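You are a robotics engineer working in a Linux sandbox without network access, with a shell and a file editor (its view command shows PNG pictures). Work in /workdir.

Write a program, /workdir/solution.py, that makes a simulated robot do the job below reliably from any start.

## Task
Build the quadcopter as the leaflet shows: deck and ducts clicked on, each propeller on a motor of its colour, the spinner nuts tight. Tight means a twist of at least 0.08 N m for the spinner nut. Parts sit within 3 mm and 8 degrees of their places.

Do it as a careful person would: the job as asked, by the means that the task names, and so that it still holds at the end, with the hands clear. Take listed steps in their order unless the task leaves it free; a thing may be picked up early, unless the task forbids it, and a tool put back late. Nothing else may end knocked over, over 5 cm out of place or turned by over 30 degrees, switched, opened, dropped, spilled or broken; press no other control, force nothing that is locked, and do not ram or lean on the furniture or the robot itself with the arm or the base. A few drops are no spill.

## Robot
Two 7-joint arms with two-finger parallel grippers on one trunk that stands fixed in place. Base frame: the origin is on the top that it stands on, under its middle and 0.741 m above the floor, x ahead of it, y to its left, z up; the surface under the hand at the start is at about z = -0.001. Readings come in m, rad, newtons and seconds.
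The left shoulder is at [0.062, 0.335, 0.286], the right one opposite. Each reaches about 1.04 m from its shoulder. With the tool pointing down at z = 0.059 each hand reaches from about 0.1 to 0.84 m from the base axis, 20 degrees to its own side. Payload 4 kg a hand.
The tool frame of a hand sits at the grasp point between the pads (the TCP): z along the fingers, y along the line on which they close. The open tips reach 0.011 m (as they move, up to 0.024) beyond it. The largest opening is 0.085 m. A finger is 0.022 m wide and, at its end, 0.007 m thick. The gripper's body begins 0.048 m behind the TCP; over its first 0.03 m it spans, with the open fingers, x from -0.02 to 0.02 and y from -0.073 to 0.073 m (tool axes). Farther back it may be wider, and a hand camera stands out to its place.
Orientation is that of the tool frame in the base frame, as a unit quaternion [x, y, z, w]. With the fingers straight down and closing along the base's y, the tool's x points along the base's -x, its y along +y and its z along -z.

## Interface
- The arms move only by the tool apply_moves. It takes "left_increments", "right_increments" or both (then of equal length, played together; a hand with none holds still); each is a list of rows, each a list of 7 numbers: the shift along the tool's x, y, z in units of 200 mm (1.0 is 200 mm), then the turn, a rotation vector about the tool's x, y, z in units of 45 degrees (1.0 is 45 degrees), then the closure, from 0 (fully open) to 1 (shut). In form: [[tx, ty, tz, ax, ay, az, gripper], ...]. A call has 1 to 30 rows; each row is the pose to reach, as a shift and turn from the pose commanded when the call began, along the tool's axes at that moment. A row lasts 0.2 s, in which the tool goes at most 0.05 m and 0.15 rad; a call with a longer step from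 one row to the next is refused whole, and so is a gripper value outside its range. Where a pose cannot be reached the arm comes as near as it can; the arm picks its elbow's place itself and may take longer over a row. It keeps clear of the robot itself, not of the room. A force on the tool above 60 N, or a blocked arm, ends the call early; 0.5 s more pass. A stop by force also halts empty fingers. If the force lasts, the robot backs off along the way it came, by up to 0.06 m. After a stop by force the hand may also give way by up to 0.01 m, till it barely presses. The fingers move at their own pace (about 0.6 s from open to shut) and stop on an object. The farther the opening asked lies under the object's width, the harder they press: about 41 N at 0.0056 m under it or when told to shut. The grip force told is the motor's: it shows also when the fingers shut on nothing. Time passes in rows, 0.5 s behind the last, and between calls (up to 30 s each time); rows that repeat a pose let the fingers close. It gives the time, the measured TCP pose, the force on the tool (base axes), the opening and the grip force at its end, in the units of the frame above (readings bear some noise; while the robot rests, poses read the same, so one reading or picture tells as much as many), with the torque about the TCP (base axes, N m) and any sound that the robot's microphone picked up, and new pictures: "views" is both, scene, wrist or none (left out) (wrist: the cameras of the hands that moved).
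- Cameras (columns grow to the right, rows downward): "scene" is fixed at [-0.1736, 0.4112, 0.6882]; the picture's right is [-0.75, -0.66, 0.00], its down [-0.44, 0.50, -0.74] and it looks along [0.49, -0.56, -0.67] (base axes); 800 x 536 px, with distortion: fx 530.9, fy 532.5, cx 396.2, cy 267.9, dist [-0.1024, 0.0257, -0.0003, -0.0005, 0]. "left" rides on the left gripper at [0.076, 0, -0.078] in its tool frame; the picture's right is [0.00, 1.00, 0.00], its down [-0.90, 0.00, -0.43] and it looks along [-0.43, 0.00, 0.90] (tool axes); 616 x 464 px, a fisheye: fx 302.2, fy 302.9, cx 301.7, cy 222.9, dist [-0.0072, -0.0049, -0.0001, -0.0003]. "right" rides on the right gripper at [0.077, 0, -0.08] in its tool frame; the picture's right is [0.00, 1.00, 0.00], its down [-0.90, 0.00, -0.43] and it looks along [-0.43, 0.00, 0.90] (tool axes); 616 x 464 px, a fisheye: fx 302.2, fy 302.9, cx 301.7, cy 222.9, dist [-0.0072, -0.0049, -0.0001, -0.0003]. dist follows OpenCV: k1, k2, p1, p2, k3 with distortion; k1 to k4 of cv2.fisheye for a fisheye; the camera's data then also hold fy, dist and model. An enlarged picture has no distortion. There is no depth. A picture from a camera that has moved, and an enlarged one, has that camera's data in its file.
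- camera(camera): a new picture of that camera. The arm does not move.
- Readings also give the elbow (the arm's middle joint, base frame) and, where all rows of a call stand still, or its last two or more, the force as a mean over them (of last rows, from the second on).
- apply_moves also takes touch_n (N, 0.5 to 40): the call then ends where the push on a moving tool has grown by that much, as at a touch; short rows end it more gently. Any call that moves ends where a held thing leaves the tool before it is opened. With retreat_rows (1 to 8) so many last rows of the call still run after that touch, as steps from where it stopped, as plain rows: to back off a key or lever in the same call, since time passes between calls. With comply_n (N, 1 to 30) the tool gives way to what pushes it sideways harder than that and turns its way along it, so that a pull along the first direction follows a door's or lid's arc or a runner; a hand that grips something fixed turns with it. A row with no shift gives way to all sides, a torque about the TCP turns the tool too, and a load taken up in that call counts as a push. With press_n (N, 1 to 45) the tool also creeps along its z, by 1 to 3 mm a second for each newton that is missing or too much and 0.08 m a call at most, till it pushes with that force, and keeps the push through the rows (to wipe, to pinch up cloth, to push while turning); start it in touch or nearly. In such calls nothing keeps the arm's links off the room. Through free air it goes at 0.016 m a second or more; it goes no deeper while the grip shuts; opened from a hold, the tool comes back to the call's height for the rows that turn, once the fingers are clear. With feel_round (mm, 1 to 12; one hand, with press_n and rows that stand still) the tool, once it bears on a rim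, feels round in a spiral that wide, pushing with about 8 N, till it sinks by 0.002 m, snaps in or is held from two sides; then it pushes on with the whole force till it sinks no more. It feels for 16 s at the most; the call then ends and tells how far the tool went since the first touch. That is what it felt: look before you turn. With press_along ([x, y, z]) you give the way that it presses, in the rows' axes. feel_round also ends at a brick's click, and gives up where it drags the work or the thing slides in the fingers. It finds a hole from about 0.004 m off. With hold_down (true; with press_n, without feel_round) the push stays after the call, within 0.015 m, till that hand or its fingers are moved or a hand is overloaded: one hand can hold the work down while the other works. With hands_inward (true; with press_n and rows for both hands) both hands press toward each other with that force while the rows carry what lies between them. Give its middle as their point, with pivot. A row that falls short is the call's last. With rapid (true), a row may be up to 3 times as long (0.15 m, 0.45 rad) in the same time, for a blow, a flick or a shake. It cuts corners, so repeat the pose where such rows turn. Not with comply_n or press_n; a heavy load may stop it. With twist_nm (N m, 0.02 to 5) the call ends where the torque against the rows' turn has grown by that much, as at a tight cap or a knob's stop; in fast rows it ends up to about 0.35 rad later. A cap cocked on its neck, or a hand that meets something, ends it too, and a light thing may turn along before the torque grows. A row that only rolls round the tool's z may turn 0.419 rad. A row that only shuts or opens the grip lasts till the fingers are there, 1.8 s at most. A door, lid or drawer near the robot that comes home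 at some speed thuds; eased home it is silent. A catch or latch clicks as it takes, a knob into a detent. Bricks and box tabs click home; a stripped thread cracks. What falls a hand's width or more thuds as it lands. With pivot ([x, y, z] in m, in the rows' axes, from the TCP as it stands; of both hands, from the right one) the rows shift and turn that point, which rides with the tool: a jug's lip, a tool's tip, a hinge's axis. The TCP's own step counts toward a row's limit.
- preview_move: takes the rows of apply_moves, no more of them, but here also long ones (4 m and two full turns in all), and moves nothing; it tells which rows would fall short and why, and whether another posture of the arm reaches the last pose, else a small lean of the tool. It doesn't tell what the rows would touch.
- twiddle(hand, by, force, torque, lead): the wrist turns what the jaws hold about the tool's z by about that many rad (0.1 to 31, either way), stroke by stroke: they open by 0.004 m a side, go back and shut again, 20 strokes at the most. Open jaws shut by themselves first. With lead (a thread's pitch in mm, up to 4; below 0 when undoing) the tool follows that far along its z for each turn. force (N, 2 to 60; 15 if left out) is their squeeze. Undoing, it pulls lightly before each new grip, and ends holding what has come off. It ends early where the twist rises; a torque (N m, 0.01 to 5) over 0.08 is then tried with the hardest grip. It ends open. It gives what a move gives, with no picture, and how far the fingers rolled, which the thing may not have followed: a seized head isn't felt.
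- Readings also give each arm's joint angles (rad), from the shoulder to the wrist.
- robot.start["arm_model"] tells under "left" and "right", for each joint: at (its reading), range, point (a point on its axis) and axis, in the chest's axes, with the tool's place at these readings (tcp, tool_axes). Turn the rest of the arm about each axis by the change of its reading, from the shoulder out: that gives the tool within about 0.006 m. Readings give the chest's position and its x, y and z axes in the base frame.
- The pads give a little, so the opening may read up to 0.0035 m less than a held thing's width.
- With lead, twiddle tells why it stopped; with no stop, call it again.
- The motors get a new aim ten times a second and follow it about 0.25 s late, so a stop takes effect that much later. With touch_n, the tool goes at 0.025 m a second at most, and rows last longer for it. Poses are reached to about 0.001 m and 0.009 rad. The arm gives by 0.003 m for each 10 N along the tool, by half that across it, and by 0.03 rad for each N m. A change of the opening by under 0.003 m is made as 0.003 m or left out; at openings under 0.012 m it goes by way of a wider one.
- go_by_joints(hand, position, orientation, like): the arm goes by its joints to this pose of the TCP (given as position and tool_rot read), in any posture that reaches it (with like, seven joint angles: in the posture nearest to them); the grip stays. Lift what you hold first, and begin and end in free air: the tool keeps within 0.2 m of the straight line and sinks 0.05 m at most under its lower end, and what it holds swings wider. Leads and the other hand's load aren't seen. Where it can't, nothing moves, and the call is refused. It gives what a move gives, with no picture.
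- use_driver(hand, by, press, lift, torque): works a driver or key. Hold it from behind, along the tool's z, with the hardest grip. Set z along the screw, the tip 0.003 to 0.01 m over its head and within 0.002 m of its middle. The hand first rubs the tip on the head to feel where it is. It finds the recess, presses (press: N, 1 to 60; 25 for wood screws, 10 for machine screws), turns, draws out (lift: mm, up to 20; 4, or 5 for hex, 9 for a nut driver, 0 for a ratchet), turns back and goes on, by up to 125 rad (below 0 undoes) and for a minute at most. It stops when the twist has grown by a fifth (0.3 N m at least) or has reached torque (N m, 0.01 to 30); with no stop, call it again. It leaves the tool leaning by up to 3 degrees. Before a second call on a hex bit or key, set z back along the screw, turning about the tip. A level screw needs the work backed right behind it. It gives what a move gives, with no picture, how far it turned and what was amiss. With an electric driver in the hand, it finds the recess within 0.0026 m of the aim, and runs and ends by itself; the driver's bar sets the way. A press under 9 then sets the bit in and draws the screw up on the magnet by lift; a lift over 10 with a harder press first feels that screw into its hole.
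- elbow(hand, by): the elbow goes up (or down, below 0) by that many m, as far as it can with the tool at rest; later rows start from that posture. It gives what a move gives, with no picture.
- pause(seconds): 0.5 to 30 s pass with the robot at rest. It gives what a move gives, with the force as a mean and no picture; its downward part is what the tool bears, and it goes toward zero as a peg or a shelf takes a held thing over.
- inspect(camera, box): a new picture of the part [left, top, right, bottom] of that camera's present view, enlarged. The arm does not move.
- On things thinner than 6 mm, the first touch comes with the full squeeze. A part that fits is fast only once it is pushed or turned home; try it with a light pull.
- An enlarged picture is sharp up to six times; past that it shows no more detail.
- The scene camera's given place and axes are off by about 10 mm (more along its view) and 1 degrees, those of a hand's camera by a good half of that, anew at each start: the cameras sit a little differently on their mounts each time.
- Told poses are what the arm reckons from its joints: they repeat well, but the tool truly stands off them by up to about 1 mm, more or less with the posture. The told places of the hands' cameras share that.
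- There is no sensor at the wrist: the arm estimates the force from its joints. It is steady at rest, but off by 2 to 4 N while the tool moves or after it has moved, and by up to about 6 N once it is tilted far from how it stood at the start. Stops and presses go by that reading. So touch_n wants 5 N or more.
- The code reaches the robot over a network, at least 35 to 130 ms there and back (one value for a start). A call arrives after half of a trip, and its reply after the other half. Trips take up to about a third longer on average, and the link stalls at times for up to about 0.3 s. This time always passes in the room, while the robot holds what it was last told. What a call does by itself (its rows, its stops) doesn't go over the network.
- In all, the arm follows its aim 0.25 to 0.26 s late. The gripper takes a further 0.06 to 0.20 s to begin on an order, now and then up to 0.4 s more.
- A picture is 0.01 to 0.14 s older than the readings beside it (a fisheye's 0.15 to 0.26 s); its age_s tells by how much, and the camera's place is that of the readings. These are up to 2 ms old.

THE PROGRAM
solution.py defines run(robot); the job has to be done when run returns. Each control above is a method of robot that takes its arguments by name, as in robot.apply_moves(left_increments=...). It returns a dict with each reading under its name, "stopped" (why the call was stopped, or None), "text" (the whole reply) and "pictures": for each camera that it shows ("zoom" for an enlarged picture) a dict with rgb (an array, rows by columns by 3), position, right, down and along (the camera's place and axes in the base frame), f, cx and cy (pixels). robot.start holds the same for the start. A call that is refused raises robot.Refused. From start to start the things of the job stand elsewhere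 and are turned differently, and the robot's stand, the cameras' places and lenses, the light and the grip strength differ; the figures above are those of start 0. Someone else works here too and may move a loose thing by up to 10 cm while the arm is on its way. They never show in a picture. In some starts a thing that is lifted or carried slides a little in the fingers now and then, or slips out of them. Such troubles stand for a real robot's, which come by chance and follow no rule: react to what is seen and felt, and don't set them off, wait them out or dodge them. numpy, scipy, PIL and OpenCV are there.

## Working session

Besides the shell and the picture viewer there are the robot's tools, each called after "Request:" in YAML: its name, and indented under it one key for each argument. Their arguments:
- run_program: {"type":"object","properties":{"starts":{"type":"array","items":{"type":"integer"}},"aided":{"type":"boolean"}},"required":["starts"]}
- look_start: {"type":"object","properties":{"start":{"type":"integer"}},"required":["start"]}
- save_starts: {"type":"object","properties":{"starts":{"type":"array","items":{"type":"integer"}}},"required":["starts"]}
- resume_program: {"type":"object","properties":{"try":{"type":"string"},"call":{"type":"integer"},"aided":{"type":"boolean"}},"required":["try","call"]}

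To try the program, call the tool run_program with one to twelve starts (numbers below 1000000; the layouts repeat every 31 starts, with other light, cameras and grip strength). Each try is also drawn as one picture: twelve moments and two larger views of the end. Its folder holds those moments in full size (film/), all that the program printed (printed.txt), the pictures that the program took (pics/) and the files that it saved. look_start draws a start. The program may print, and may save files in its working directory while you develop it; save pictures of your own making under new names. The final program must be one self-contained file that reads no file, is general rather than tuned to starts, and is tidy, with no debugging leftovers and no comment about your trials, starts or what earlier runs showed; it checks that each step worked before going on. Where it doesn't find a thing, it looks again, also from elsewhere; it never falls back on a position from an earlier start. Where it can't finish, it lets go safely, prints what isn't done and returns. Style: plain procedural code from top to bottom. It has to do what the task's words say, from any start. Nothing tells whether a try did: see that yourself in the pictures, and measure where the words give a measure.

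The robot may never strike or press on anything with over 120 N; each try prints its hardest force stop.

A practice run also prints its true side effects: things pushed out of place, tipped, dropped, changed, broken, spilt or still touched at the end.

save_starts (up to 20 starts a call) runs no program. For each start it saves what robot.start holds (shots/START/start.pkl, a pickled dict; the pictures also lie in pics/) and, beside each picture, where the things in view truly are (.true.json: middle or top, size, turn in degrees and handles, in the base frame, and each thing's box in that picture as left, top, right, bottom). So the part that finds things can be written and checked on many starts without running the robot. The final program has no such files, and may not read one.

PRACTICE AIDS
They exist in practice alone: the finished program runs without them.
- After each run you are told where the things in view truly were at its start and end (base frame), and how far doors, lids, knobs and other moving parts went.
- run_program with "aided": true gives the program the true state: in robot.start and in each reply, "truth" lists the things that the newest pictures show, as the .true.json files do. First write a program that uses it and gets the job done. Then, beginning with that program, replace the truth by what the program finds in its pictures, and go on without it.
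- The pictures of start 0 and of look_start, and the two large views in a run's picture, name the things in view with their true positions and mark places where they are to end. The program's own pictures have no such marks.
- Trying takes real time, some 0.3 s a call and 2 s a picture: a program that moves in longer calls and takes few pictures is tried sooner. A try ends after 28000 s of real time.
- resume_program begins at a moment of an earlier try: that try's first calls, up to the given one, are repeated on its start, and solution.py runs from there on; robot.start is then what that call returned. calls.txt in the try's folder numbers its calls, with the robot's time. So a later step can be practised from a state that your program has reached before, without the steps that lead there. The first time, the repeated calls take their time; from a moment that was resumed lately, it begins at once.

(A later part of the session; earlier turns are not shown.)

```bash
cd /workdir && cat src/d_vision.py
```

```text
# ---------------------------------------------------------------- pictures

def project(view, points):
    local = (points - view["pose"][:3, 3]) @ view["pose"][:3, :3]
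    x, y, z = local[..., 0], local[..., 1], local[..., 2]
    if view.get("model") == "fisheye":
        r = np.hypot(x, y) + 1e-9
        theta = np.arctan2(r, z)
        scale = theta * np.polyval([*view["dist"][::-1], 1], np.minimum(theta, 1.5) ** 2) / r
    else:
        scale = 1 / np.maximum(z, 1e-3)
    return np.stack([view["cx"] + view["f"] * x * scale, view["cy"] + view.get("fy", view["f"]) * y * scale], -1)


def in_picture(view, pixels, margin=0):
    rows, columns = view["rgb"].shape[:2]
    return ((pixels >= margin) & (pixels <= np.array([columns, rows]) - 1 - margin)).all(-1)


def sample(image, pixels):
    """The image at a two-dimensional array of pixels."""
    return cv2.remap(image, np.clip(pixels, -9, 9999).astype(np.float32), None, cv2.INTER_LINEAR,
                     borderMode=cv2.BORDER_REPLICATE)


def edge_offsets(view, points, normals, reach):
    """How far along its normal each contour sample finds an edge, and how clear that edge is (0 to 1)."""
    rays = points - view["pose"][:3, 3]
    pixel = np.median(np.linalg.norm(rays, axis=1)) / view["f"]
    step = max(0.7 * pixel, reach / 12)
    count = int(np.ceil(reach / step)) + 3
    offsets = np.arange(-count, count + 1) * step
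    image = cv2.GaussianBlur(view["rgb"].astype(np.float32), (0, 0), max(0.8, 0.7 * step / pixel))
    line = points[:, None] + offsets[None, :, None] * normals[:, None]
    along = np.cross(normals, unit(rays))[:, None]
    profile = sum(sample(image, project(view, line + k * along)) for k in (-0.3, 0, 0.3)) / 3 + 14
    change = (profile[:, 2:] - profile[:, :-2]) / ndimage.uniform_filter1d(profile, 15, axis=1)[:, 1:-1]
    light = change.mean(2, keepdims=True)
    strength = np.sqrt(light[..., 0] ** 2 + 3 * ((change - light) ** 2).sum(2))
    before, middle, after, offsets = strength[:, :-2], strength[:, 1:-1], strength[:, 2:], offsets[2:-2]
    clear = middle ** 2 / (middle ** 2 + 0.06 ** 2) * (middle > before) * (middle >= after)
    best = np.arange(len(points)), (clear * np.sqrt(middle) * np.exp(-(offsets / reach) ** 2)).argmax(1)
    fine = 0.5 * (before - after)[best] / np.minimum((before + after - 2 * middle)[best], -1e-6)
    return offsets[best[1]] + step * np.clip(fine, -0.5, 0.5), clear[best]


def chroma(rgb):
    level = np.log(cv2.GaussianBlur(rgb.astype(np.float32), (0, 0), 0.9) + 4)
    return level[..., [0, 2]] - level[..., [1]]


def colour_mask(view, colour):
    if "masks" not in view:
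        a, b = np.moveaxis(chroma(view["rgb"]) - np.float32(view["cast"]), 2, 0)
        hue, depth = (np.degrees(np.arctan2(-b, a)) + 60) % 360 - 60, np.hypot(a, b)
        warm, stray = 0.45 * a - 0.89 * b, np.abs(0.89 * a + 0.45 * b)
        lit = cv2.blur(view["rgb"].max(2), (3, 3)) > 16
        masks = {name: lit & (hue > low) & (hue < high) & (depth > least) for name, (low, high, least) in HUES.items()}
        masks["grey"] = (warm < 0.26) & (depth < 0.33)
        masks["wood"] = lit & (warm > 0.29) & (warm < 0.85) & (stray < 0.14)
        view["masks"] = {name: mask.astype(np.uint8) * 255 for name, mask in masks.items()}
    return view["masks"][colour]


def visible_patches(model, pose, view, others=()):
    """The places where a part should show its colour; a mirror shows that of the table where it looks down."""
    eye = view["pose"][:3, 3]
    points, normals = apply(pose, model["patches"][:, :3]), model["patches"][:, 3:6] @ pose[:3, :3].T
    rays = unit(eye - points)
    facing = (rays * normals).sum(1)
    seen = (facing > 0.35) & (normals[:, 2] > -0.2) & in_picture(view, project(view, points))
    if model["mirror"]:
        seen &= 2 * facing * normals[:, 2] - rays[:, 2] > 0.3
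    seen[seen] = ~hidden((points + 0.5 * normals)[seen], eye, [(model, pose), *others, *view["bodies"]])
    return points[seen], model["patches"][seen, 6].astype(int)


def colour_match(view, points, colours):
    """The share of the patches that show their colour; points holds one row of places for each trial."""
    total = np.zeros(len(points))
    for index in set(colours):
        total += sample(colour_mask(view, COLOURS[index]), project(view, points[:, colours == index])).sum(1) / 255
    return total / max(len(colours), 1)


def edge_directions(view, blur):
    """A picture of the edges' doubled direction, widened by blur pixels so that near misses still score."""
    level = cv2.GaussianBlur(np.log(view["rgb"].astype(np.float32) + 14), (0, 0), blur)
    light = level.mean(2, keepdims=True)
    level = 0.58 * light + 1.7 * (level - light)
    gx, gy = (cv2.Sobel(level, -1, *order) * (2.5 * blur / 8) for order in ((1, 0), (0, 1)))
    xx, yy, xy = (gx * gx).sum(2), (gy * gy).sum(2), (gx * gy).sum(2)
    peak = cv2.dilate(xx + yy, np.ones((2 * int(2 * blur) + 1,) * 2, np.uint8))
    return (np.stack([xx - yy, 2 * xy], -1) / (np.sqrt(peak * (xx + yy)) + 0.12 ** 2)[..., None]).astype(np.float32)


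def search(model, guesses, view, reach, step, axes=(X, Y), others=(), keep=3):
    """Slides each guess over a grid along two axes and returns the poses that suit the picture best."""
    pixel = np.linalg.norm(guesses[0][:3, 3] - view["pose"][:3, 3]) / view["f"]
    directions = edge_directions(view, max(1.0, 0.55 * step / pixel))
    ticks = np.arange(-np.ceil(reach / step), np.ceil(reach / step) + 1) * step
    grid = np.array([a * axes[0] + b * axes[1] for a in ticks for b in ticks if np.hypot(a, b) <= reach + step])[:, None]
    found = []
    for guess in guesses:
        points, normals = contours(model, guess, view, others)
        if len(points) < 12:
            continue
        stride = len(points) // 160 + 1
        points, normals = points[::stride], normals[::stride]
        nx, ny = unit(project(view, points + normals) - project(view, points)).T
        seen = sample(directions, project(view, points + grid))
        score = np.maximum(seen[..., 0] * (nx * nx - ny * ny) + seen[..., 1] * 2 * nx * ny, 0).mean(1)
        patches, colours = visible_patches(model, guess, view, others)
        score += 0.6 * colour_match(view, patches + grid, colours)
        found.append((score.max(), shift(*grid[score.argmax(), 0]) @ guess))
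    best = []
    for _, pose in sorted(found, key=lambda entry: -entry[0]):
        if all(gap(pose, other)[0] > 4 or gap(pose, other)[1] > 20 * DEG for other in best):
            best.append(pose)
        if len(best) == keep:
            break
    return best


def fit(model, pose, views, spread, axes=HERE, others=(), reaches=(1.5, 0.9, 0.55, 0.35)):
    """Draws the model onto the edges in the views. Spread is how far (mm, then degrees) it is expected to move.

    Returns the pose, the shares of the edges and of the colours that agree, and what the pictures alone tell.
    """
    first = pose
    basis = np.kron(np.eye(2), axes[:3, :3])
    prior = basis @ np.diag((np.array(spread) * [1, 1, 1, DEG, DEG, DEG]) ** -2.0) @ basis.T
    for reach in reaches:
        rows, offsets, clear, scales = [], [], [], []
        for view in views:
            points, normals = contours(model, pose, view, others)
            if len(points) >= 12:
                pixel = np.median(np.linalg.norm(points - view["pose"][:3, 3], axis=1)) / view["f"]
                offset, clarity = edge_offsets(view, points, normals, max(reach, 2.2 * pixel))
                rows.append(np.hstack([normals, np.cross(points - pose[:3, 3], normals)]))
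                offsets.append(offset)
                clear.append(clarity)
                scales.append(np.full(len(points), max(reach, 2.2 * pixel)))
        if not rows:
            return {"pose": first, "edges": 0.0, "colours": 0.0, "score": 0.0, "certainty": np.zeros((6, 6))}
        rows, offsets, clear, scales = np.vstack(rows), np.hstack(offsets), np.hstack(clear), np.hstack(scales)
        back = np.r_[first[:3, 3] - pose[:3, 3], rotvec_of(first @ inverse(pose))]
        motion = np.zeros(6)
        for softness in (1, 0.7, 0.5, 0.4, 0.4, 0.4):
            weights = clear / (1 + ((offsets - rows @ motion) / (softness * scales)) ** 2) ** 2 / (0.12 + 0.25 * scales) ** 2
            certainty = rows.T @ (rows * weights[:, None])
            motion = np.linalg.solve(certainty + prior, rows.T @ (weights * offsets) + prior @ back)
        pose = nudged(pose, motion)
    edges = np.mean((clear > 0.3) * np.exp(-((offsets - rows @ motion) / (0.8 * scales)) ** 2))
    patches = [(view, *visible_patches(model, pose, view, others)) for view in views]
    agreeing = sum(len(colours) * colour_match(view, points[None], colours)[0] for view, points, colours in patches)
    colours = agreeing / max(1, sum(len(entry[2]) for entry in patches))
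    return {"pose": pose, "edges": edges, "colours": colours, "score": edges * min(1.0, 0.3 + colours), "certainty": certainty}


def best_fit(model, poses, views, spread, **more):
    fits = [fit(model, pose, views, spread, **more) for pose in poses]
    return max(fits, key=lambda result: result["score"], default={"score": 0.0, "edges": 0.0, "colours": 0.0})
```

```bash
cd /workdir && cat src/e_arms.py
```

```text
# ---------------------------------------------------------------- what is known of the robot and the room

OVERHEAD = 78
LEAFLET = 198
CELL = 4.0
CELLS = np.moveaxis(np.mgrid[-200:1000:CELL, -1000:760:CELL, 0:1], 0, 3)[:, :, 0]
world = {}


def note(reply):
    """Keeps the readings of a reply."""
    world["readings"].update({key: value for key, value in reply.items() if key != "pictures"})
    heard = [line for line in reply["text"].splitlines() if line.startswith("heard")]
    world["snapped"] |= any("snap" in line or "click" in line for line in heard)
    return reply


def reading(hand, name):
    return np.array(world["readings"][f"{hand}_{name}"], float)


def tool_pose(hand):
    return shift(*1000 * reading(hand, "position")) @ turn(Rotation.from_quat(reading(hand, "tool_rot")).as_rotvec())


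def opening_of(hand):
    return 1000 * float(reading(hand, "opening"))


def joints_of(hand):
    return reading(hand, "joint angles")


def other_hand(hand):
    return "left" if hand == "right" else "right"


def told_pose(picture):
    axes = Rotation.from_matrix(np.array([picture["right"], picture["down"], picture["along"]]).T)
    return shift(*1000 * np.array(picture["position"])) @ turn(axes.as_rotvec())


def set_up(robot):
    world.clear()
    world.update(robot=robot, readings={}, arms={}, views=[], fixtures=[], room=None, taken=[], table=0.0, snapped=False)
    world["things"] = [{"kind": name, "pose": None, "state": "lost", "faint": False, "failures": []}
                       for name, facts in KINDS.items() for _ in range(facts["count"])]
    note(robot.start)
    chest = shift(*1000 * np.array(robot.start["chest position"]))
    chest[:3, :3] = np.array(robot.start["chest axes"]).T
    for hand in HANDS:
        told, picture = robot.start["arm_model"][hand], robot.start["pictures"][hand]
        world["arms"][hand] = {
            "at": np.array(told["at"]), "range": np.array(told["range"]), "tool": tool_pose(hand), "aim": tool_pose(hand), "samples": 1,
            "points": apply(chest, 1000 * np.array(told["point"])), "axes": unit(np.array(told["axis"]) @ chest[:3, :3].T),
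            "lens": picture, "mount": inverse(tool_pose(hand)) @ told_pose(picture), "error": np.eye(4),
            "cast": np.zeros(2), "wood": 0, "table": 0.0, "closure": 0.0, "load": None, "width": 0.0,
            "parked": False, "calibrated": False}
        home = shift(290, 70, 340) @ pointing(0.3) if hand == "left" else shift(340, 80, 580) @ pointing(0.25, 0.35)
        world["arms"][hand]["home"] = posture(hand, shift(*shoulder_of(hand)[:2]) @ home)
    world["fixtures"].append((stand_model(), HERE, 8))


# ---------------------------------------------------------------- reach

def forward(hand, joints):
    """For rows of joint angles: the tool's poses, and a point on each joint's axis with that axis."""
    arm = world["arms"][hand]
    change = np.atleast_2d(joints) - arm["at"]
    steps = np.tile(np.eye(4), (len(change), 7, 1, 1))
    steps[..., :3, :3] = Rotation.from_rotvec((change[..., None] * arm["axes"]).reshape(-1, 3)).as_matrix().reshape(-1, 7, 3, 3)
    steps[..., :3, 3] = arm["points"] - np.einsum("nkij,kj->nki", steps[..., :3, :3], arm["points"])
    for k in range(1, 7):
        steps[:, k] = steps[:, k - 1] @ steps[:, k]
    points = np.einsum("nkij,kj->nki", steps[..., :3, :3], arm["points"]) + steps[..., :3, 3]
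    return steps[:, 6] @ arm["tool"], points, np.einsum("nkij,kj->nki", steps[..., :3, :3], arm["axes"])


def shoulder_of(hand):
    points = world["arms"][hand]["points"]
    return np.r_[points[0, :2], points[1, 2]]


def in_reach(hand, pose):
    wrist = apply(pose, -309.5 * Z) - shoulder_of(hand)
    return 262 < np.linalg.norm(wrist) < 722 and np.hypot(*wrist[:2]) > 150


def rough_postures(hand, pose):
    """The two postures with the elbow up that bring the tool near a pose, the one with the easier wrist first."""
    wrist = apply(pose, -309.5 * Z) - shoulder_of(hand)
    span, sense = np.linalg.norm(wrist), np.sign(world["arms"][hand]["axes"][0, 2])
    lean = np.arccos(wrist[2] / span) - np.arccos((421 ** 2 + span ** 2 - 314 ** 2) / (2 * 421 * span))
    arm = [sense * np.arctan2(wrist[1], wrist[0]), lean, 0, np.arccos((span ** 2 - 421 ** 2 - 314 ** 2) / (2 * 421 * 314))]
    rest = inverse(forward(hand, arm + [0, 0, 0])[0][0]) @ pose
    rolls, pitch = -sense * np.arctan2([rest[1, 2], rest[2, 1]], [rest[0, 2], -rest[2, 0]]), np.arccos(np.clip(rest[2, 2], -1, 1))
    both = np.r_[arm, rolls[0], -pitch, rolls[1]], np.r_[arm, wrap(rolls[0] + PI), pitch, wrap(rolls[1] + PI)]
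    return sorted(both, key=lambda joints: abs(joints[4]) - 0.5 * np.sign(joints[5]))


def posture(hand, pose, like=None):
    """Joint angles with the elbow up that put the tool at the pose, if asked like some given ones; or None."""
    if not in_reach(hand, pose):
        return None
    limits = world["arms"][hand]["range"] + np.outer([0.2, 0.05, 2.2, 0.04, 0.5, 0.06, 0.25], [1, -1])
    dislike = np.array([0, 0, 1, 0, 0.08, 0, 0])
    for joints in rough_postures(hand, pose) if like is None else [like]:
        if (np.abs(np.clip(joints, *limits.T) - joints) > 0.3).any():
            continue
        for _ in range(20):
            tool, points, axes = (value[0] for value in forward(hand, joints))
            error = np.r_[(pose[:3, 3] - tool[:3, 3]) / 300, rotvec_of(pose @ inverse(tool))]
            jacobian = np.hstack([np.cross(axes, tool[:3, 3] - points) / 300, axes]).T
            step = np.linalg.solve(jacobian.T @ jacobian + 2e-4 * np.diag(dislike + 0.1), jacobian.T @ error - 2e-4 * dislike * joints)
            joints = joints + step * min(1, 0.5 / (np.abs(step).max() + 1e-9))
            if np.abs(step).max() < 0.004:
                break
        if (np.clip(joints, *limits.T) == joints).all() and np.linalg.norm(error) < 0.01:
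            return joints
    return None


def pointing(yaw, tilt=0.0):
    """The tool pointing down with its camera toward yaw; a tilt above zero brings the camera on top."""
    return turn(Z * yaw) @ turn(X * PI) @ turn(Y * tilt)


# ---------------------------------------------------------------- keeping clear

def tip_reach(opening):
    """How far the finger tips stand beyond the TCP."""
    return np.sqrt(57.15 ** 2 - (opening / 2 - 5.4) ** 2) - 32.4


def hand_balls(opening):
    """Balls (x, y, z, radius) that fill the gripper in the tool's axes; fingers first."""
    half, tip, balls = opening / 2, tip_reach(opening), []
    for side in (-1, 1):
        balls += [(x, side * (half + y), tip - 1, 1) for x in (-10, -5, 0, 5, 10) for y in (1, 6)]
        balls += [(x, side * (half + 3.5), tip - z, 3.5) for x in (-7.5, 7.5) for z in (5, 11, 18, 26, 34)]
        balls += [(0, side * (half + 6.5), tip - z, 6) for z in (10, 20, 30)]
    for side in (-1, 1):
        balls += [(x, side * (half + y), tip - z, 9) for x in (-7, 7) for y, z in ((9, 45), (25, 51))]
        balls += [(0, side * (half / 2 + 45), tip / 2 - 64, 15), (0, side * 58, -76, 16), (0, side * (half / 2 + 10), -58, 20)]
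        balls += [(0, side * 25, -85, 22), (57, side * 30, -158, 22)]
    balls += [(-41, 0, -93, 20), (-41, 0, -112, 20), (83, 0, -97, 22), (55, 0, -114, 12), (57, 0, -158, 22)]
    return np.array(balls + [(0, 0, -z, 41) for z in (125, 160, 200, 240, 275)], float)


def arm_balls(hand, joints, opening):
    """For rows of joint angles: the centres of the balls that fill hand and arm, and their radii; the base last."""
    tools, points, axes = forward(hand, joints)
    balls = hand_balls(opening)
    centres, radii = [np.einsum("nij,kj->nki", tools[:, :3, :3], balls[:, :3]) + tools[:, None, :3, 3]], list(balls[:, 3])
    for joint, radius in ((5, 42), (3, 50), (1, 50)):
        centres += [points[:, [joint]] + side * 22 * axes[:, [joint]] for side in (-1, 1)]
        radii += [radius] * 2
        if joint > 1:
            centres += [points[:, [joint]] * (1 - t) + points[:, [joint - 2]] * t for t in np.arange(1, 7) / 7]
            radii += [radius] * 6
    centres += [np.tile([*shoulder_of(hand)[:2], z], (len(tools), 1, 1)) for z in range(240, 0, -30)]
    return np.concatenate(centres, 1), np.array(radii + [49] * 8)


def distance_to(model, pose, points):
    local = apply(inverse(pose), points)
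    nearest = np.full(len(points), 1e4)
    for at, hx, hy, corner, z0, z1, wall in model["solids"]:
        x, y, z = apply(at, local).T
        dx, dy, dz = np.abs(x) - hx, np.abs(y) - hy, np.maximum(z0 - z, z - z1)
        side = np.hypot(np.maximum(dx, 0), np.maximum(dy, 0)) + np.minimum(np.maximum(dx, dy), 0) - corner
        side = np.maximum(side, -side - wall)
        nearest = np.minimum(nearest, np.hypot(np.maximum(side, 0), np.maximum(dz, 0)) + np.minimum(np.maximum(side, dz), 0))
    return nearest


def stand_model():
    """The camera mast between the arms and the plates under them."""
    model = new_model()
    add_solid(model, HERE, 112, 112, 56, -20, 100)
    add_solid(model, shift(-30), 190, 64, 10, 60, 135)
    add_solid(model, shift(0, 0, 80) @ turn(-Y * 15 * DEG), 60, 60, 30, 0, 700)
    add_solid(model, shift(-130), 200, 200, 30, 700, 950)
    for hand in HANDS:
        add_solid(model, shift(*shoulder_of(hand)[:2]), 102, 102, 0, -20, 1)
    return finished(model)


def middle_of(thing, pose=None):
    return apply(thing["pose"] if pose is None else pose, KINDS[thing["kind"]]["height"] / 2 * Z)


def on_map(values, points):
    return ndimage.map_coordinates(values, ((points - CELLS[0, 0])[:, :2] / CELL).T, order=1, mode="nearest")


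def room_distance(points):
    """The distance to the walls, to the leaflets that lean back from the bare top, and to whatever else stands on it."""
    room, height = world["room"], points[:, 2] - world["table"]
    if room is None:
        return height - 280
    depth, side = (points @ room["axes"])[:, :2].T
    leaning = 0.88 * on_map(room["leaflets"], points - 0.5 * np.clip(height, 0, 270)[:, None] * room["axes"][:, 0]) - 4
    return np.min([side - room["right"] - 4, room["back"] - depth - 4, np.maximum(leaning, height - 275),
                   np.maximum(on_map(room["clutter"], points), height - 135)], axis=0)


def clearance(hand, joints, opening, load=None, ignore=(), berth=1.0, rival_joints=None, floor=0.0):
    """For rows of joint angles: the room (mm) beyond the margins that arm, hand and load have. Below zero is too near.

    Berth is the margin of the fingers and the load to the parts; the load is a thing and its pose in the tool's axes.
    The other arm counts as parked unless its joint angles are given. Floor is a least height over the table.
    """
    centres, radii = arm_balls(hand, joints, opening)
    base, centres, radii = centres[:, -10:], centres[:, :-12], radii[:-12]
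    slack = np.where(radii > 41, 20.0, np.where(radii > 8, 3.0, 0.0))
    if load:
        rim = apply(load[1], model_of(load[0]["kind"])["edges"][::5, :3])
        tools = forward(hand, joints)[0]
        centres = np.concatenate([np.einsum("nij,kj->nki", tools[:, :3, :3], rim) + tools[:, None, :3, 3], centres], 1)
        radii, slack = np.r_[np.zeros(len(rim)), radii], np.r_[np.zeros(len(rim)), slack]
    own = np.linalg.norm(centres[:, :, None] - base[:, None], axis=3).min(2) - 58 + np.where(radii > 42, 1e3, slack)
    points, sizes = centres.reshape(-1, 3), np.tile(radii + slack, len(centres))
    room = np.minimum(own.ravel(), points[:, 2] - world["arms"][hand]["table"] - floor + 2 - berth)
    room = np.minimum(room, room_distance(points) - berth)
    for model, pose, margin in world["fixtures"]:
        room = np.minimum(room, distance_to(model, pose, points) - max(margin, min(berth, 8)))
    whole = any(thing["kind"] == "frame" for thing in [*ignore, *(load or ())[:1]])
    for thing in things_of(None, "loose") + things_of(None, "seated") * (not whole):
        if not any(thing is skipped for skipped in ignore):
            near = np.linalg.norm(points - middle_of(thing), axis=1) < KINDS[thing["kind"]]["radius"] + sizes + berth + 30
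            if near.any():
                room[near] = np.minimum(room[near], distance_to(KINDS[thing["kind"]]["model"], thing["pose"], points[near]) - berth)
    rival = other_hand(hand)
    theirs, their_radii = arm_balls(rival, world["arms"][rival]["home"] if rival_joints is None else rival_joints, opening_of(rival))
    large = sizes > 5
    apart = np.linalg.norm(points[large, None] - theirs[0, their_radii > 5], axis=2) - their_radii[their_radii > 5]
    room[large] = np.minimum(room[large], apart.min(1) - 20)
    return (room - sizes).reshape(len(centres), -1).min(1)


def clear_posture(hand, pose, opening, load=None, ignore=(), berth=1.0, like=None):
    joints = posture(hand, pose, like)
    return joints if joints is not None and clearance(hand, joints, opening, load, ignore, berth)[0] >= 0 else None


def between(a, b, step=0.04):
    weights = np.array([1, 1, 0.6, 1, 0.5, 0.5, 0.25])
    return np.linspace(a, b, int(np.abs((b - a) * weights).max() / step) + 3)


def detours(hand, start, goal):
    """Postures to try on the way from one posture to another: first straight above the ends, then ever farther off."""
    ends, dice = (start, goal), np.random.default_rng(0)
    tools = forward(hand, ends)[0]
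    for z, k in itertools.product((45, 90, 160), range(2)):
        yield posture(hand, shift(0, 0, z) @ tools[k], ends[k])
    for k in range(90):
        aside = np.r_[dice.normal(0, 40 + k, 2), dice.uniform(20, 120 + 2 * k), 0, 0, dice.normal(0, 0.4)]
        yield posture(hand, nudged(tools[k % 2], aside), ends[k % 2])
        yield start + (goal - start) * np.clip(dice.uniform(-0.3, 1.3, 7), 0, 1) - dice.uniform(0, 0.7) * np.eye(7)[1]


def find_route(hand, goal):
    """Postures from the present one to the goal with a free straight way from each to the next, or None."""
    start, opening, load = joints_of(hand), opening_of(hand), world["arms"][hand]["load"]

    def room(path):
        return clearance(hand, path, opening, load, berth=10, rival_joints=joints_of(other_hand(hand)), floor=OVERHEAD - 10)

    tight = np.minimum(room([start, goal]) - 1.5, 0)

    def free(a, b):
        path = between(a, b)
        ramp = np.clip(1.5 - np.arange(len(path)) / 5, 0, 1)
        least = np.minimum(tight[0] * ramp * (a is start), tight[1] * ramp[::-1] * (b is goal))
        return (room(path) >= least).all()

    if free(start, goal):
        return [start, goal]
    heads, tails = [[start]], [[goal]]
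    for joints in detours(hand, start, goal):
        if joints is None or room(joints)[0] < 0:
            continue
        head = next((way for way in heads[:4] + heads[4:][-6:] if free(way[-1], joints)), None)
        tail = next((way for way in tails[:4] + tails[4:][-6:] if free(joints, way[0])), None)
        if head and tail:
            return [*head, joints, *tail]
        if head:
            heads.append([*head, joints])
        if tail:
            tails.append([joints, *tail])
    return None


# ---------------------------------------------------------------- moving

def track_aim(hand, aim=None):
    """Keeps up with the commanded pose, from which rows count; aim is where the last call should have left it.

    The joints move in steps, so the readings scatter round that pose and are averaged.
    """
    arm, told = world["arms"][hand], tool_pose(hand)
    if aim is None or gap(aim, told)[0] > 1.6 or gap(aim, told)[1] > 0.012:
        arm.update(aim=told, samples=0)
    else:
        arm["samples"] = min(arm["samples"] + 1, 3 if gap(aim, arm["aim"])[0] > 100 else 6)
        arm["aim"] = nudged(aim, np.r_[told[:3, 3] - aim[:3, 3], rotvec_of(told @ inverse(aim))] / arm["samples"])


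def send(hand, poses, **options):
    """Takes the tool through the poses; the reply tells if it was stopped."""
    arm = world["arms"][hand]
    for first in range(0, len(poses), 30):
        part = poses[first:first + 30]
        steps = [inverse(arm["aim"]) @ pose for pose in part]
        rows = [np.r_[step[:3, 3] / 200, rotvec_of(step) / (PI / 4), arm["closure"]].tolist() for step in steps]
        reply = note(world["robot"].apply_moves(**{f"{hand}_increments": rows}, **options))
        track_aim(hand, None if reply["stopped"] or "press_n" in options else part[-1])
        if reply["stopped"] or gap(tool_pose(hand), part[-1])[0] > 8 or gap(tool_pose(hand), part[-1])[1] > 0.03:
            break
    return reply


def glide(hand, pose, step=15.0, **options):
    """Goes to the pose in a straight line, by so many mm a row."""
    start = world["arms"][hand]["aim"]
    distance, angle = gap(start, pose)
    count = int(max(distance / step, angle / 0.1)) + 1
    motion = np.r_[pose[:3, 3] - start[:3, 3], rotvec_of(pose @ inverse(start))]
    return send(hand, [nudged(start, motion * (k + 1) / count) for k in range(count)] + [pose], **options)


def arrive(hand, pose, step=8.0):
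    return not glide(hand, pose, step)["stopped"] and gap(tool_pose(hand), pose)[0] < 2


def set_opening(hand, opening):
    arm = world["arms"][hand]
    arm["closure"] = float(np.clip(1 - opening / 85.5, 0, 1))
    return send(hand, [arm["aim"]])


def swing(hand, joints, pose=None):
    """Goes to a posture by the joints, in stages so short that the tool stays near a straight line."""
    start = joints_of(hand)
    tools = forward(hand, np.linspace(start, joints, 9))[0]
    places, pose = tools[:, :3, 3], tools[-1] if pose is None else pose
    if np.linalg.norm(places - np.linspace(places[0], places[-1], 9), axis=1).max() > 140 or places[:, 2].min() < places[::8, 2].min() - 30:
        return swing(hand, (start + joints) / 2) and swing(hand, joints, pose)
    try:
        reply = note(world["robot"].go_by_joints(hand=hand, position=(pose[:3, 3] / 1000).tolist(), like=joints.tolist(),
                                                 orientation=Rotation.from_matrix(pose[:3, :3]).as_quat().tolist()))
    except world["robot"].Refused:
        return False
    track_aim(hand, None if reply["stopped"] else pose)
    return not reply["stopped"]


def travel(hand, pose, onward=None):
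    """Takes the tool to a pose in free air, ready to glide onward, along a way that keeps clear of everything known."""
    world["arms"][hand]["parked"] = False
    goal = posture(hand, pose, None if onward is None else posture(hand, onward))
    route = None if goal is None else find_route(hand, goal)
    return route is not None and all(swing(hand, joints) for joints in route[1:-1]) and swing(hand, goal, pose)


def park(hand):
    """Puts an arm where it is out of the other one's way."""
    arm = world["arms"][hand]
    if not arm["parked"]:
        arm["parked"] = travel(hand, forward(hand, arm["home"])[0][0])
    return arm["parked"]
```

```bash
cd /workdir && cat src/f_measure.py
```

```text
# ---------------------------------------------------------------- measuring

def gripper_model(opening):
    """What the gripper hides from its camera."""
    model, half, tip = new_model(), opening / 2, tip_reach(opening)
    for side in (-1, 1):
        add_solid(model, shift(0, side * (half + 3.5)), 23.4, 8.2, 0, tip - 40, tip + 0.7)
        add_solid(model, shift(0, side * (half + 9)), 20, 12, 0, tip - 40, tip - 1)
        add_solid(model, shift(0, side * (half + 36)), 30, 72, 0, -80, tip - 33)
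    add_solid(model, HERE, 60, 90, 0, -200, -52)
    return finished(model)


def camera_at(hand, tool):
    """The hand's camera as it would stand with the tool at a pose."""
    arm = world["arms"][hand]
    return {**arm["lens"], "pose": tool @ arm["mount"] @ arm["error"], "bodies": [(gripper_model(opening_of(hand)), tool)]}


def balance(hand, picture):
    """Learns how far a camera's colours are off, from the picture that shows most of the wooden top before the robot."""
    arm, camera = world["arms"][hand], camera_at(hand, tool_pose(hand))
    cells = CELLS[(np.abs(CELLS - [275, 0, 0]) < [175, 260, 1]).all(2)]
    cells = cells[in_picture(camera, project(camera, cells), 20) & ~hidden(cells, camera["pose"][:3, 3], camera["bodies"])]
    if len(cells) > arm["wood"]:
        arm.update(wood=len(cells), cast=np.median(sample(chroma(picture["rgb"]), project(camera, cells)[None])[0], 0) - WOOD)


def view_of(hand, picture):
    arm, told = world["arms"][hand], told_pose(picture)
    tool = told @ inverse(arm["mount"])
    if arm["load"]:
        move_thing(arm["load"][0], tool @ arm["load"][1])
    return {**picture, "hand": hand, "told": told, "tool": tool, "pose": told @ arm["error"], "cast": arm["cast"],
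            "bodies": [(gripper_model(opening_of(hand)), tool)]}


def close_up(hand, points, margin):
    """An enlarged picture of some points in the room and a margin round them."""
    camera = camera_at(hand, tool_pose(hand))
    rows, columns = camera["rgb"].shape[:2]
    pixels = project(camera, np.atleast_2d(points))
    margin *= camera["f"] / np.linalg.norm(np.atleast_2d(points) - camera["pose"][:3, 3], axis=1).min()
    half = int(np.clip(np.ptp(pixels, axis=0).max() / 2 + margin, 45, 190))
    u, v = (int(value) for value in np.clip((pixels.min(0) + pixels.max(0)) / 2, half, [columns - half, 0.86 * rows - half]))
    reply = world["robot"].inspect(camera=hand, box=[u - half, v - half, u + half, v + half])
    return view_of(hand, reply["pictures"]["zoom"])


def portrait(hand, model, pose, margin):
    """An enlarged picture of what the hand's camera should see of a part."""
    points = contours(model, pose, camera_at(hand, tool_pose(hand)))[0]
    return close_up(hand, points if len(points) else pose[:3, 3], margin)


def things_of(name, *states):
    return [thing for thing in world["things"] if name in (None, thing["kind"]) and (not states or thing["state"] in states)]


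def move_thing(thing, pose):
    """Notes a new pose; what sits on the frame goes with it."""
    thing["pose"] = pose
    for part in world["things"]:
        if thing["kind"] == "frame" and part["state"] == "seated":
            part["pose"] = pose @ part["on_frame"]


def model_of(name):
    """The model to look for; that of the frame includes the parts that sit on it."""
    model = KINDS[name]["model"]
    for thing in world["things"]:
        if name == "frame" and thing["state"] == "seated":
            part, at = KINDS[thing["kind"]]["model"], thing["on_frame"]
            model = {**model, "solids": model["solids"] + [(solid[0] @ inverse(at), *solid[1:]) for solid in part["solids"]]}
            for key, ways in (("edges", (3, 6)), ("limbs", (3,)), ("patches", (3,))):
                rows = part[key].copy()
                rows[:, :3] = apply(at, rows[:, :3])
                for k in ways:
                    rows[:, k:k + 3] = rows[:, k:k + 3] @ at[:3, :3].T
                model[key] = np.vstack([model[key], rows])
    return model


def neighbours(thing):
    """The other parts that may hide some of a thing."""
    reach = KINDS[thing["kind"]]["radius"] + 70
    return [(KINDS[other["kind"]]["model"], other["pose"]) for other in world["things"]
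            if other is not thing and other["state"] != "lost" and (thing["kind"], other["state"]) != ("frame", "seated")
            and np.linalg.norm(middle_of(other) - middle_of(thing)) < reach + KINDS[other["kind"]]["radius"]]


def turned(name, pose, rotvec):
    """The pose turned about the part's middle."""
    middle = apply(pose, KINDS[name]["height"] / 2 * Z)
    return shift(*middle) @ turn(rotvec) @ shift(*-middle) @ pose


def at_rest(name, pose, table):
    """The nearest pose in which the part lies flat on the table or its holder; None if it lies askew."""
    for rest in KINDS[name]["rests"]:
        flat = turn(Z * yaw_of(pose @ inverse(rest))) @ rest
        flat[:3, 3] = *pose[:2, 3], table + rest[2, 3]
        distance, angle = gap(flat, pose)
        if distance < 5 and angle < 7 * DEG:
            return flat
    return None


def agrees(found, least=0.42):
    return found["edges"] > least and found["edges"] + found["colours"] / 3 > 0.74


def sight(hand, thing, reach):
    """Measures a resting part anew, up to reach from where it was; False if it is not there."""
    name = thing["kind"]
    model = model_of(name)
    view, others = portrait(hand, model, thing["pose"], reach + 3), neighbours(thing)
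    flat = at_rest(name, thing["pose"], world["arms"][hand]["table"])
    pose, spread = (thing["pose"], (4, 4, 2, 6, 6, 8)) if flat is None else (flat, (4, 4, 0.3, 0.1, 0.1, 8))
    step = 1.5 / KINDS[name]["radius"]
    guesses = [turned(name, pose, Z * k * step) for k in range(-5, 6)]
    found = fit(model, pose, [view], spread, others=others)
    if found["edges"] < 0.65 or gap(found["pose"], pose)[0] > 1.2:
        starts = search(model, guesses, view, reach, 1.2, others=others)
        found = best_fit(model, starts + [pose], [view], spread, others=others)
    if agrees(found):
        move_thing(thing, found["pose"])
    return agrees(found)


def sight_load(hand):
    """Measures how a part sits in the hand; False if it is not there."""
    arm = world["arms"][hand]
    thing, held = arm["load"]
    name = thing["kind"]
    model = model_of(name)
    view = portrait(hand, model, tool_pose(hand) @ held, 8)
    tool, pose = view["tool"], thing["pose"]
    found = fit(model, pose, [view], (1.5, 0.5, 0.3, 1, 2, 4), axes=tool)
    if found["edges"] < 0.68 or gap(found["pose"], pose)[0] > 1.2:
        rolls = range(-20, 21, 4) if name in ("orange", "green") else [0]
        guesses = [turned(name, shift(*z * tool[:3, 2]) @ pose @ turn(Z * roll * DEG), pitch * DEG * tool[:3, 1])
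                   for pitch in range(-20, 21, 5) for z in (-2, 0, 2, 4, 6) for roll in rolls]
        starts = search(model, guesses, view, 6, 1.0, axes=(tool[:3, 0], tool[:3, 1] / 4))
        found = best_fit(model, starts + [pose], [view], (2, 0.5, 1.5, 1, 5, 4), axes=tool)
    if agrees(found):
        arm["load"] = thing, inverse(tool) @ found["pose"]
        move_thing(thing, found["pose"])
    return agrees(found)


def solve_mount(hand, sightings, pose):
    """The error of the camera's mount and the flat pose of a part that reconcile several sightings of it."""
    def error_of(values):
        return shift(*values[:3]) @ turn(values[3:6] / 200)

    def pose_of(values):
        return shift(*values[6:9]) @ turn(Z * values[9] / 200)

    def misfit(values):
        rows = [values[:6] / [5, 5, 5, 2, 2, 2]]
        for view, found in sightings:
            seen = view["told"] @ error_of(values) @ inverse(view["pose"]) @ found["pose"]
            doubt = 4 * np.linalg.inv(found["certainty"] + 1e-6 * np.eye(6)) + np.diag([0.15] * 3 + [0.002] * 3) ** 2
            difference = np.r_[seen[:3, 3] - values[6:9], rotvec_of(seen @ inverse(pose_of(values)))]
            rows.append(np.linalg.solve(np.linalg.cholesky(doubt), difference))
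        return np.hstack(rows)

    solution = least_squares(misfit, np.r_[np.zeros(6), pose[:3, 3], 200 * yaw_of(pose)], loss="soft_l1", f_scale=2)
    return error_of(solution.x), pose_of(solution.x), np.abs(solution.fun).max()


def calibrate(hand, thing):
    """Learns how the hand's camera sits on its mount, and the table's height, by looking at one part from all sides."""
    arm, name, sightings, mounts = world["arms"][hand], thing["kind"], [], []
    middle, model = middle_of(thing), model_of(name)
    bearing = np.arctan2(*(middle - shoulder_of(hand))[1::-1])
    stands = [shift(*middle) @ pointing(bearing + yaw * DEG, tilt * DEG) @ shift(-aside, 0, -height) for yaw, tilt, aside, height in
              ((0, 0, 30, 190), (115, 0, 0, 75), (0, 0, 0, 75), (-115, 0, 0, 75), (-90, -18, 0, 85), (-90, 25, 0, 85),
               (0, 25, 0, 85), (0, -18, 0, 85))]
    stands = [stand for stand in stands if clear_posture(hand, stand, 85, berth=10) is not None][:6]
    if len(stands) < 5 or not park(other_hand(hand)):
        return False
    pose, error = thing["pose"], arm["error"]
    for stand in stands:
        if travel(hand, stand):
            view = close_up(hand, middle_of(thing, pose), KINDS[name]["radius"] + 24)
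            view["pose"] = view["told"] @ error
            guesses = [shift(0, 0, z) @ turned(name, pose, Z * a * DEG) for a in (-3, 3) for z in (-9, 0, 9)]
            starts = search(model, guesses, view, 28, 2, keep=1)
            found = best_fit(model, starts, [view], (8, 8, 8, 2, 2, 8), reaches=(3, 1.5, 0.9, 0.55, 0.35))
            if not agrees(found):
                thing["state"] = "lost"
                return False
            sightings.append((view, found))
            mounts.append(inverse(tool_pose(hand)) @ view["told"])
            error, pose, worst = solve_mount(hand, sightings, pose)
    if len(sightings) < 5 or worst > 8:
        return False
    mount = shift(*np.mean(mounts, 0)[:3, 3]) @ turn(np.mean([rotvec_of(mount) for mount in mounts], 0))
    arm.update(error=error, mount=mount, table=pose[2, 3], calibrated=True)
    world["table"] = np.mean([arm["table"] for arm in world["arms"].values() if arm["calibrated"]])
    return True
```

```bash
cd /workdir && cat src/g_survey.py
```

```text
# ---------------------------------------------------------------- mapping the table

def grown(mask, margin):
    """A mask of the map widened by so many mm, or narrowed if they are below zero."""
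    if margin < 0:
        return ~grown(~mask, -margin)
    return cv2.distanceTransform((~mask).astype(np.uint8), cv2.DIST_L2, 5) <= margin / CELL + 0.01


def without_specks(mask, least):
    _, labels, stats, _ = cv2.connectedComponentsWithStats(mask.astype(np.uint8))
    return mask & (stats[labels, cv2.CC_STAT_AREA] >= least)


def unhidden(hand, camera, points, joints):
    """Which points a hand's camera sees past its fingers, the mast and the arms, whose postures are given."""
    eye, pixels = camera["pose"][:3, 3], project(camera, points)
    seen = in_picture(camera, pixels, 3) & (np.linalg.norm(pixels - [camera["cx"], camera["cy"]], axis=1) < camera["f"])
    seen[seen] = ~hidden(points[seen], eye, [*camera["bodies"], world["fixtures"][0][:2]])
    for arm in HANDS:
        centres, radii = arm_balls(arm, joints[arm], 85)
        large = radii > (40 if arm == hand else 8)
        offsets = centres[0, large] - eye
        along = unit(points[seen] - eye) @ offsets.T
        seen[seen] = ~((along > 0) & ((offsets ** 2).sum(1) - along ** 2 < (radii[large] + 3) ** 2)).any(1)
    return seen


def chart(view):
    """Lays a wide picture out on the map: which cells it shows, and which of them are bare wood."""
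    arm = world["arms"][view["hand"]]
    view.update(pose=view["told"] @ arm["error"], table=arm["table"], doubt=0 if arm["calibrated"] else 12)
    cells, eye = CELLS + arm["table"] * Z, view["pose"][:3, 3]
    distance = np.linalg.norm(cells - eye, axis=2)
    seen = distance < min(1.6 * eye[2], 570)
    seen[seen] = unhidden(view["hand"], view, cells[seen], view["joints"])
    light = view["rgb"].max(2)
    even = np.abs(np.log((light + 12.0) / (cv2.medianBlur(light, 11) + 12.0))) < 0.3
    strange = without_specks(~((colour_mask(view, "wood") > 0) & even), 16)
    view.update(pixels=project(view, cells).astype(np.float32), seen=seen, explained=view.get("explained", False) & seen,
                weight=(grown(seen, -12 - view["doubt"]) * (400 / distance) ** 6).astype(np.float32))
    view["bare"] = seen & (sample(cv2.blur(strange.astype(np.float32), (3, 3)), view["pixels"]) < 0.2)


def shadow_of(view, model, pose):
    """The cells that a body covers in a wide picture."""
    eye, mask = view["pose"][:3, 3], np.zeros(CELLS.shape[:2], np.uint8)
    ring = np.array([(np.cos(a), np.sin(a), 0) for a in (np.arange(16) + 0.5) * PI / 8])
    for at, hx, hy, corner, z0, z1, _ in model["solids"]:
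        rim = np.sign(ring) * [hx, hy, 0] + corner * ring
        rays = apply(pose @ inverse(at), np.vstack([rim + z0 * Z, rim + z1 * Z])) - eye
        if rays[:, 2].max() < -20:
            cells = (eye + rays * (view["table"] - eye[2]) / rays[:, 2:] - CELLS[0, 0]) / CELL
            cv2.fillConvexPoly(mask, cv2.convexHull(np.round(cells[:, 1::-1]).astype(np.int32)), 1)
    return mask > 0


def covered_cells(view):
    """The cells that the known parts cover in a wide picture."""
    mask = np.zeros_like(view["seen"])
    for thing in things_of(None, "loose", "seated"):
        mask |= shadow_of(view, KINDS[thing["kind"]]["model"], thing["pose"])
    return mask


def room_axes(rim):
    """The directions of the walls, from the cells where the bare top ends."""
    def sharpness(yaw):
        counts = [np.histogram(values, 800, (-1200, 1200))[0] for values in (rim @ turn(Z * yaw)[:3, :2]).T]
        return (ndimage.gaussian_filter1d(np.array(counts, float), 1.5) ** 2).sum()

    return turn(Z * max(np.arange(-25, 25, 0.25) * DEG, key=sharpness))[:3, :3]


def extremes(pick, lanes, values, mask, default):
    """For each lane of the map, the least or greatest value among its cells in the mask."""
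    result = np.full(lanes.max() + 1, float(default))
    pick.at(result, lanes[mask], values[mask])
    return result


def draw_map():
    """Works out the walls, the leaflets and the clutter from all wide pictures; what was not seen counts as taken."""
    views, footprints = world["views"], np.zeros(CELLS.shape[:2], bool)
    doubt = max(view["doubt"] for view in views)
    for view in views:
        known = [covered_cells(view)] + [shadow_of(view, model, pose) for model, pose, _ in world["fixtures"][1:]]
        view["explained"] |= grown(np.any(known, axis=0), 12 + view["doubt"]) & view["seen"]
    for thing in things_of(None, "loose", "seated"):
        footprints |= shadow_of({"pose": shift(0, 0, 1e5), "table": 0}, KINDS[thing["kind"]]["model"], thing["pose"])
    seen, bare = (np.any([view[key] for view in views], axis=0) for key in ("seen", "bare"))
    safe = sum(view["weight"] * (grown(view["bare"] | view["explained"], -6 - view["doubt"]) - 0.5) for view in views) > 0
    top = ndimage.binary_fill_holes(without_specks(grown(grown(bare | footprints, -8), 8), 1200))
    axes = room_axes(CELLS[top & grown(seen & ~top, CELL)])
    depth, side = np.moveaxis(CELLS @ axes[:, :2], 2, 0)
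    rows, columns = (np.round((values - values.min()) / CELL).astype(int) for values in (depth, side))
    front, back = np.sort(depth[top])[[25, -25]]
    right = np.percentile(extremes(np.minimum, rows, side, top, 1e4)[np.unique(rows[top])], 25)
    right = min(right, shoulder_of("right") @ axes[:, 1] - 100)
    farthest = ndimage.grey_closing(extremes(np.maximum, columns, depth, top, front), 31)
    first_gap = extremes(np.minimum, columns, depth, ~top & (depth > back - LEAFLET), 1e4)
    open_top = depth < ndimage.grey_closing(np.minimum(first_gap, back), 15)[columns]
    stand = distance_to(*world["fixtures"][0][:2], CELLS.reshape(-1, 3)).reshape(seen.shape) < 24
    clutter = grown(open_top & (depth > front) & (side > right), -20 - doubt) & ~safe & ~stand
    clutter &= grown(seen, -32) | (CELLS[..., 0] > 150)
    clutter &= grown(without_specks(clutter, 70), 80)
    world["room"] = {"axes": axes, "front": front, "right": right, "back": back,
                     "inside": (depth > front) & (depth < farthest[columns]) & (side > right),
                     "leaflets": CELL * ndimage.distance_transform_edt(open_top | (side < right + 70) | (depth > back - 45)),
                     "clutter": CELL * ndimage.distance_transform_edt(~clutter)}


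# ---------------------------------------------------------------- finding the parts

def candidates(view, name):
    """The places where a wide picture shows something of such a part's size and colour, the nearest first."""
    facts, eye = KINDS[name], view["pose"][:3, 3]
    unknown = grown(view["seen"], -8) & world["room"]["inside"] & ~grown(covered_cells(view), 4)
    coloured = sample(colour_mask(view, facts["colour"]), view["pixels"]) > 127
    level, spots = apply(facts["rests"][0], facts["height"] / 2 * Z)[2], []
    for mask in (~view["bare"], coloured):
        solid = grown(grown(ndimage.binary_fill_holes(mask & unknown), -CELL), CELL)
        count, labels, stats, centres = cv2.connectedComponentsWithStats(solid.astype(np.uint8))
        for k in range(1, count):
            spot = CELLS[0, 0] + np.r_[CELL * centres[k, ::-1], view["table"]]
            spot += (eye - spot) * level / (eye - spot)[2]
            sized = facts["area"][0] < stats[k, cv2.CC_STAT_AREA] * CELL ** 2 < facts["area"][1]
            if sized and all(np.linalg.norm(spot - other) > 12 for other in spots):
                patch = labels == k
                if coloured[patch].mean() > 0.1 and view["bare"][grown(patch, 14) & ~grown(patch, 4)].mean() > 0.4:
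                    spots.append(spot)
    return sorted(spots, key=lambda spot: np.linalg.norm(spot - eye))


def recognise(view, thing, spot, reach=8):
    """Tells from an enlarged picture whether the part lies at a spot, and if so notes its pose."""
    name, arm = thing["kind"], world["arms"][view["hand"]]
    facts, model, eye = KINDS[name], model_of(name), view["pose"][:3, 3]
    step, starts = np.clip(facts["radius"] / 16, 1.2, 4), []
    for rest in facts["rests"] if arm["calibrated"] else facts["rests"][:1]:
        middle = apply(rest, facts["height"] / 2 * Z)
        centre = spot + (eye - spot) * (arm["table"] + middle[2] - spot[2]) / (eye - spot)[2]
        period = 2 * PI / (facts["symmetry"] if abs(rest[2, 2]) > 0.9 else 1)
        yaws = np.arange(0, period, 1.8 * step / facts["radius"])
        starts += search(model, [shift(*centre) @ turn(Z * yaw) @ shift(*-middle) @ rest for yaw in yaws], view,
                         0.2 * facts["radius"] + reach, step)
    spread = (4, 4, 0.2, 0.1, 0.1, 8) if arm["calibrated"] else (8, 8, 6, 0.7, 0.7, 8)
    found = best_fit(model, starts, [view], spread, reaches=(step + 1, 1.5, 0.9, 0.55, 0.35))
    if not agrees(found, 0.55 + 1.2 / facts["radius"]) or found["colours"] < 0.35:
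        return False
    thing.update(state="loose", view=view, faint=found["edges"] < 0.62 + 2.8 / facts["radius"] and np.linalg.norm(eye - spot) > 280)
    move_thing(thing, found["pose"])
    return True


def envelope(name):
    model, size = new_model(), KINDS[name]["radius"] + 3
    add_solid(model, HERE, 2 * size, 2 * size, size, -3, KINDS[name]["height"] + 3)
    return finished(model)


def wide_view(hand):
    picture = world["robot"].camera(camera=hand)["pictures"][hand]
    balance(hand, picture)
    view = view_of(hand, picture)
    view["joints"] = {arm: joints_of(arm) for arm in HANDS}
    view["bodies"] += [(envelope(thing["kind"]), thing["pose"]) for thing in things_of(None, "held")]
    chart(view)
    world["views"].append(view)
    return view


def take_stock(hand):
    """Takes a wide picture, adds it to the map and looks in it for the parts that are missing."""
    view = wide_view(hand)
    draw_map()
    for name in KINDS:
        for spot in candidates(view, name)[:6] if things_of(name, "lost") else ():
            known = on_map(covered_cells(view).astype(float), spot[None])[0] > 0.5
            if things_of(name, "lost") and not known:
                recognise(close_up(hand, spot, 1.2 * KINDS[name]["radius"] + 8), things_of(name, "lost")[0], spot)
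    draw_map()


def look_at(spot, distance, twist=0.0):
    """Points a hand's camera at a spot on the table and takes stock from there; twist varies the side it looks from.

    Returns the hand that looked, if any.
    """
    loaded = [hand for hand in HANDS if world["arms"][hand]["load"]]
    around = spot + np.array([(x, y, 0) for x in (-70, 0, 70) for y in (-70, 0, 70)])
    stands = []
    for hand, yaw, tilt in itertools.product(loaded or HANDS, range(-135, 136, 45), (0, 15, -15, 30, -30, 42, -42)):
        bearing = np.arctan2(*(spot - shoulder_of(hand))[1::-1])
        cost = abs(tilt) / 15 + abs(yaw * DEG - twist) / 2 + 1.5 * world["arms"][hand]["parked"]
        cost -= 3 * world["arms"][hand]["calibrated"]
        stands.append((cost, hand, shift(*spot) @ pointing(bearing + yaw * DEG, tilt * DEG) @ shift(0, 0, -distance)))
    tries = 0
    for _, hand, stand in sorted(stands, key=lambda entry: entry[0]):
        joints = {hand: clear_posture(hand, stand, 85, world["arms"][hand]["load"], berth=20 if world["arms"][hand]["calibrated"] else 35),
                  other_hand(hand): world["arms"][other_hand(hand)]["home"]}
        if joints[hand] is None or unhidden(hand, {**camera_at(hand, stand), "bodies": []}, around, joints).mean() < 0.5:
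            continue
        if park(other_hand(hand)) and travel(hand, stand):
            if not loaded:
                set_opening(hand, 85.5)
            take_stock(hand)
            return hand
        tries += 1
        if tries == 3:
            break
    return None


def place_of(thing):
    return np.r_[middle_of(thing)[:2], world["table"]]


def confirm():
    """Takes a closer look at the parts that were recognised only faintly, from afar."""
    for thing in things_of(None) * 3 if any(arm["calibrated"] for arm in world["arms"].values()) else ():
        if thing["faint"] and thing["state"] == "loose":
            thing.update(state="lost", faint=False)
            if not look_at(place_of(thing), 130):
                thing["state"] = "loose"


def sweep(twist, whole):
    """Looks over the table from the wall on the right leftward: all of it, or only till nothing is missing."""
    visited = []
    confirm()
    while whole or things_of(None, "lost"):
        room = world["room"]
        depths = room["front"] + 150, max(room["back"] - LEAFLET - 35, room["front"] + 480)
        spots = [room["axes"] @ [depth, room["right"] + 110 + 220 * k, world["table"]] for k in range(4) for depth in depths[::(-1) ** k]]
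        spots = [spot for spot in spots if all(np.linalg.norm(spot - before) > 110 for before in visited)]
        if not spots:
            break
        visited.append(spots[0])
        look_at(spots[0], 310, twist)
        confirm()


def look_round(thing):
    """Looks for a part round the place where it was, from several sides."""
    for distance in (230, 310, 150):
        if thing["state"] == "lost" and thing["pose"] is not None:
            hand = look_at(place_of(thing), distance, wrap(2.0 * len(world["views"]), 4.6))
            if hand and thing["state"] == "lost" and thing["kind"] == "frame":
                recognise(close_up(hand, middle_of(thing), 210), thing, middle_of(thing), 95)


def find_lost():
    """Looks for the parts that are not where they were: first round there, then all over the table."""
    for thing in things_of(None, "lost"):
        look_round(thing)
    sweep(wrap(2.0 * len(world["views"]), 4.6), False)


def reconsider(hand):
    """Reads a camera's earlier pictures again, once its mount is known."""
    for thing in things_of(None, "loose"):
        view = thing["view"]
        if view["hand"] == hand:
            middle = apply(inverse(view["pose"]), middle_of(thing))
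            view["pose"], thing["state"] = view["told"] @ world["arms"][hand]["error"], "lost"
            recognise(view, thing, apply(view["pose"], middle))
    for view in world["views"]:
        chart(view)
    draw_map()


def add_holder():
    """Notes the wooden board with pegs that the propellers come on."""
    pegs = np.array([thing["pose"][:3, 3] for name in ("orange", "green") for thing in things_of(name, "loose")
                     if thing["pose"][2, 3] > world["table"] + 8])
    if len(pegs) > 1:
        along = np.linalg.svd(pegs - pegs.mean(0))[2][0]
        pose = shift(*pegs.mean(0)[:2], world["table"]) @ turn(Z * np.arctan2(along[1], along[0]))
        model = new_model()
        add_solid(model, HERE, 2 * np.abs(apply(inverse(pose), pegs)[:, 0]).max() + 42, 88, 0, 0, 8)
        for x, y, _ in apply(inverse(pose), pegs):
            add_solid(model, shift(x, y), 6, 6, 3, 8, 28)
        world["fixtures"].append((finished(model), pose, 1))


def survey():
    """Maps the table, beginning high over its middle, finds the parts and calibrates the cameras on a duct."""
    for hand in HANDS:
        balance(hand, world["robot"].start["pictures"][hand])
        glide(hand, shift(0, 0, max(0, 320 - tool_pose(hand)[2, 3])) @ tool_pose(hand))
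    park("left")
    for yaw in (60, 0, -70):
        if travel("right", shift(*shoulder_of("right")[:2]) @ shift(260, 270, 610) @ pointing(yaw * DEG, 22 * DEG) @ shift(0, 0, 310)):
            wide_view("right")
    if not world["views"]:
        return
    draw_map()
    sweep(0.0, True)
    for hand in ("right", "left") * 2:
        ducts = things_of("duct", "loose")
        places = np.array([middle_of(duct) for duct in ducts]).reshape(-1, 3)
        reach = np.linalg.norm((places - shoulder_of(hand))[:, :2], axis=1)
        for k in np.argsort(0.3 * np.abs(reach - 430) - np.minimum(room_distance(places), 220)):
            if not world["arms"][hand]["calibrated"] and calibrate(hand, ducts[k]):
                reconsider(hand)
        sweep(1.2, False)
    add_holder()
```

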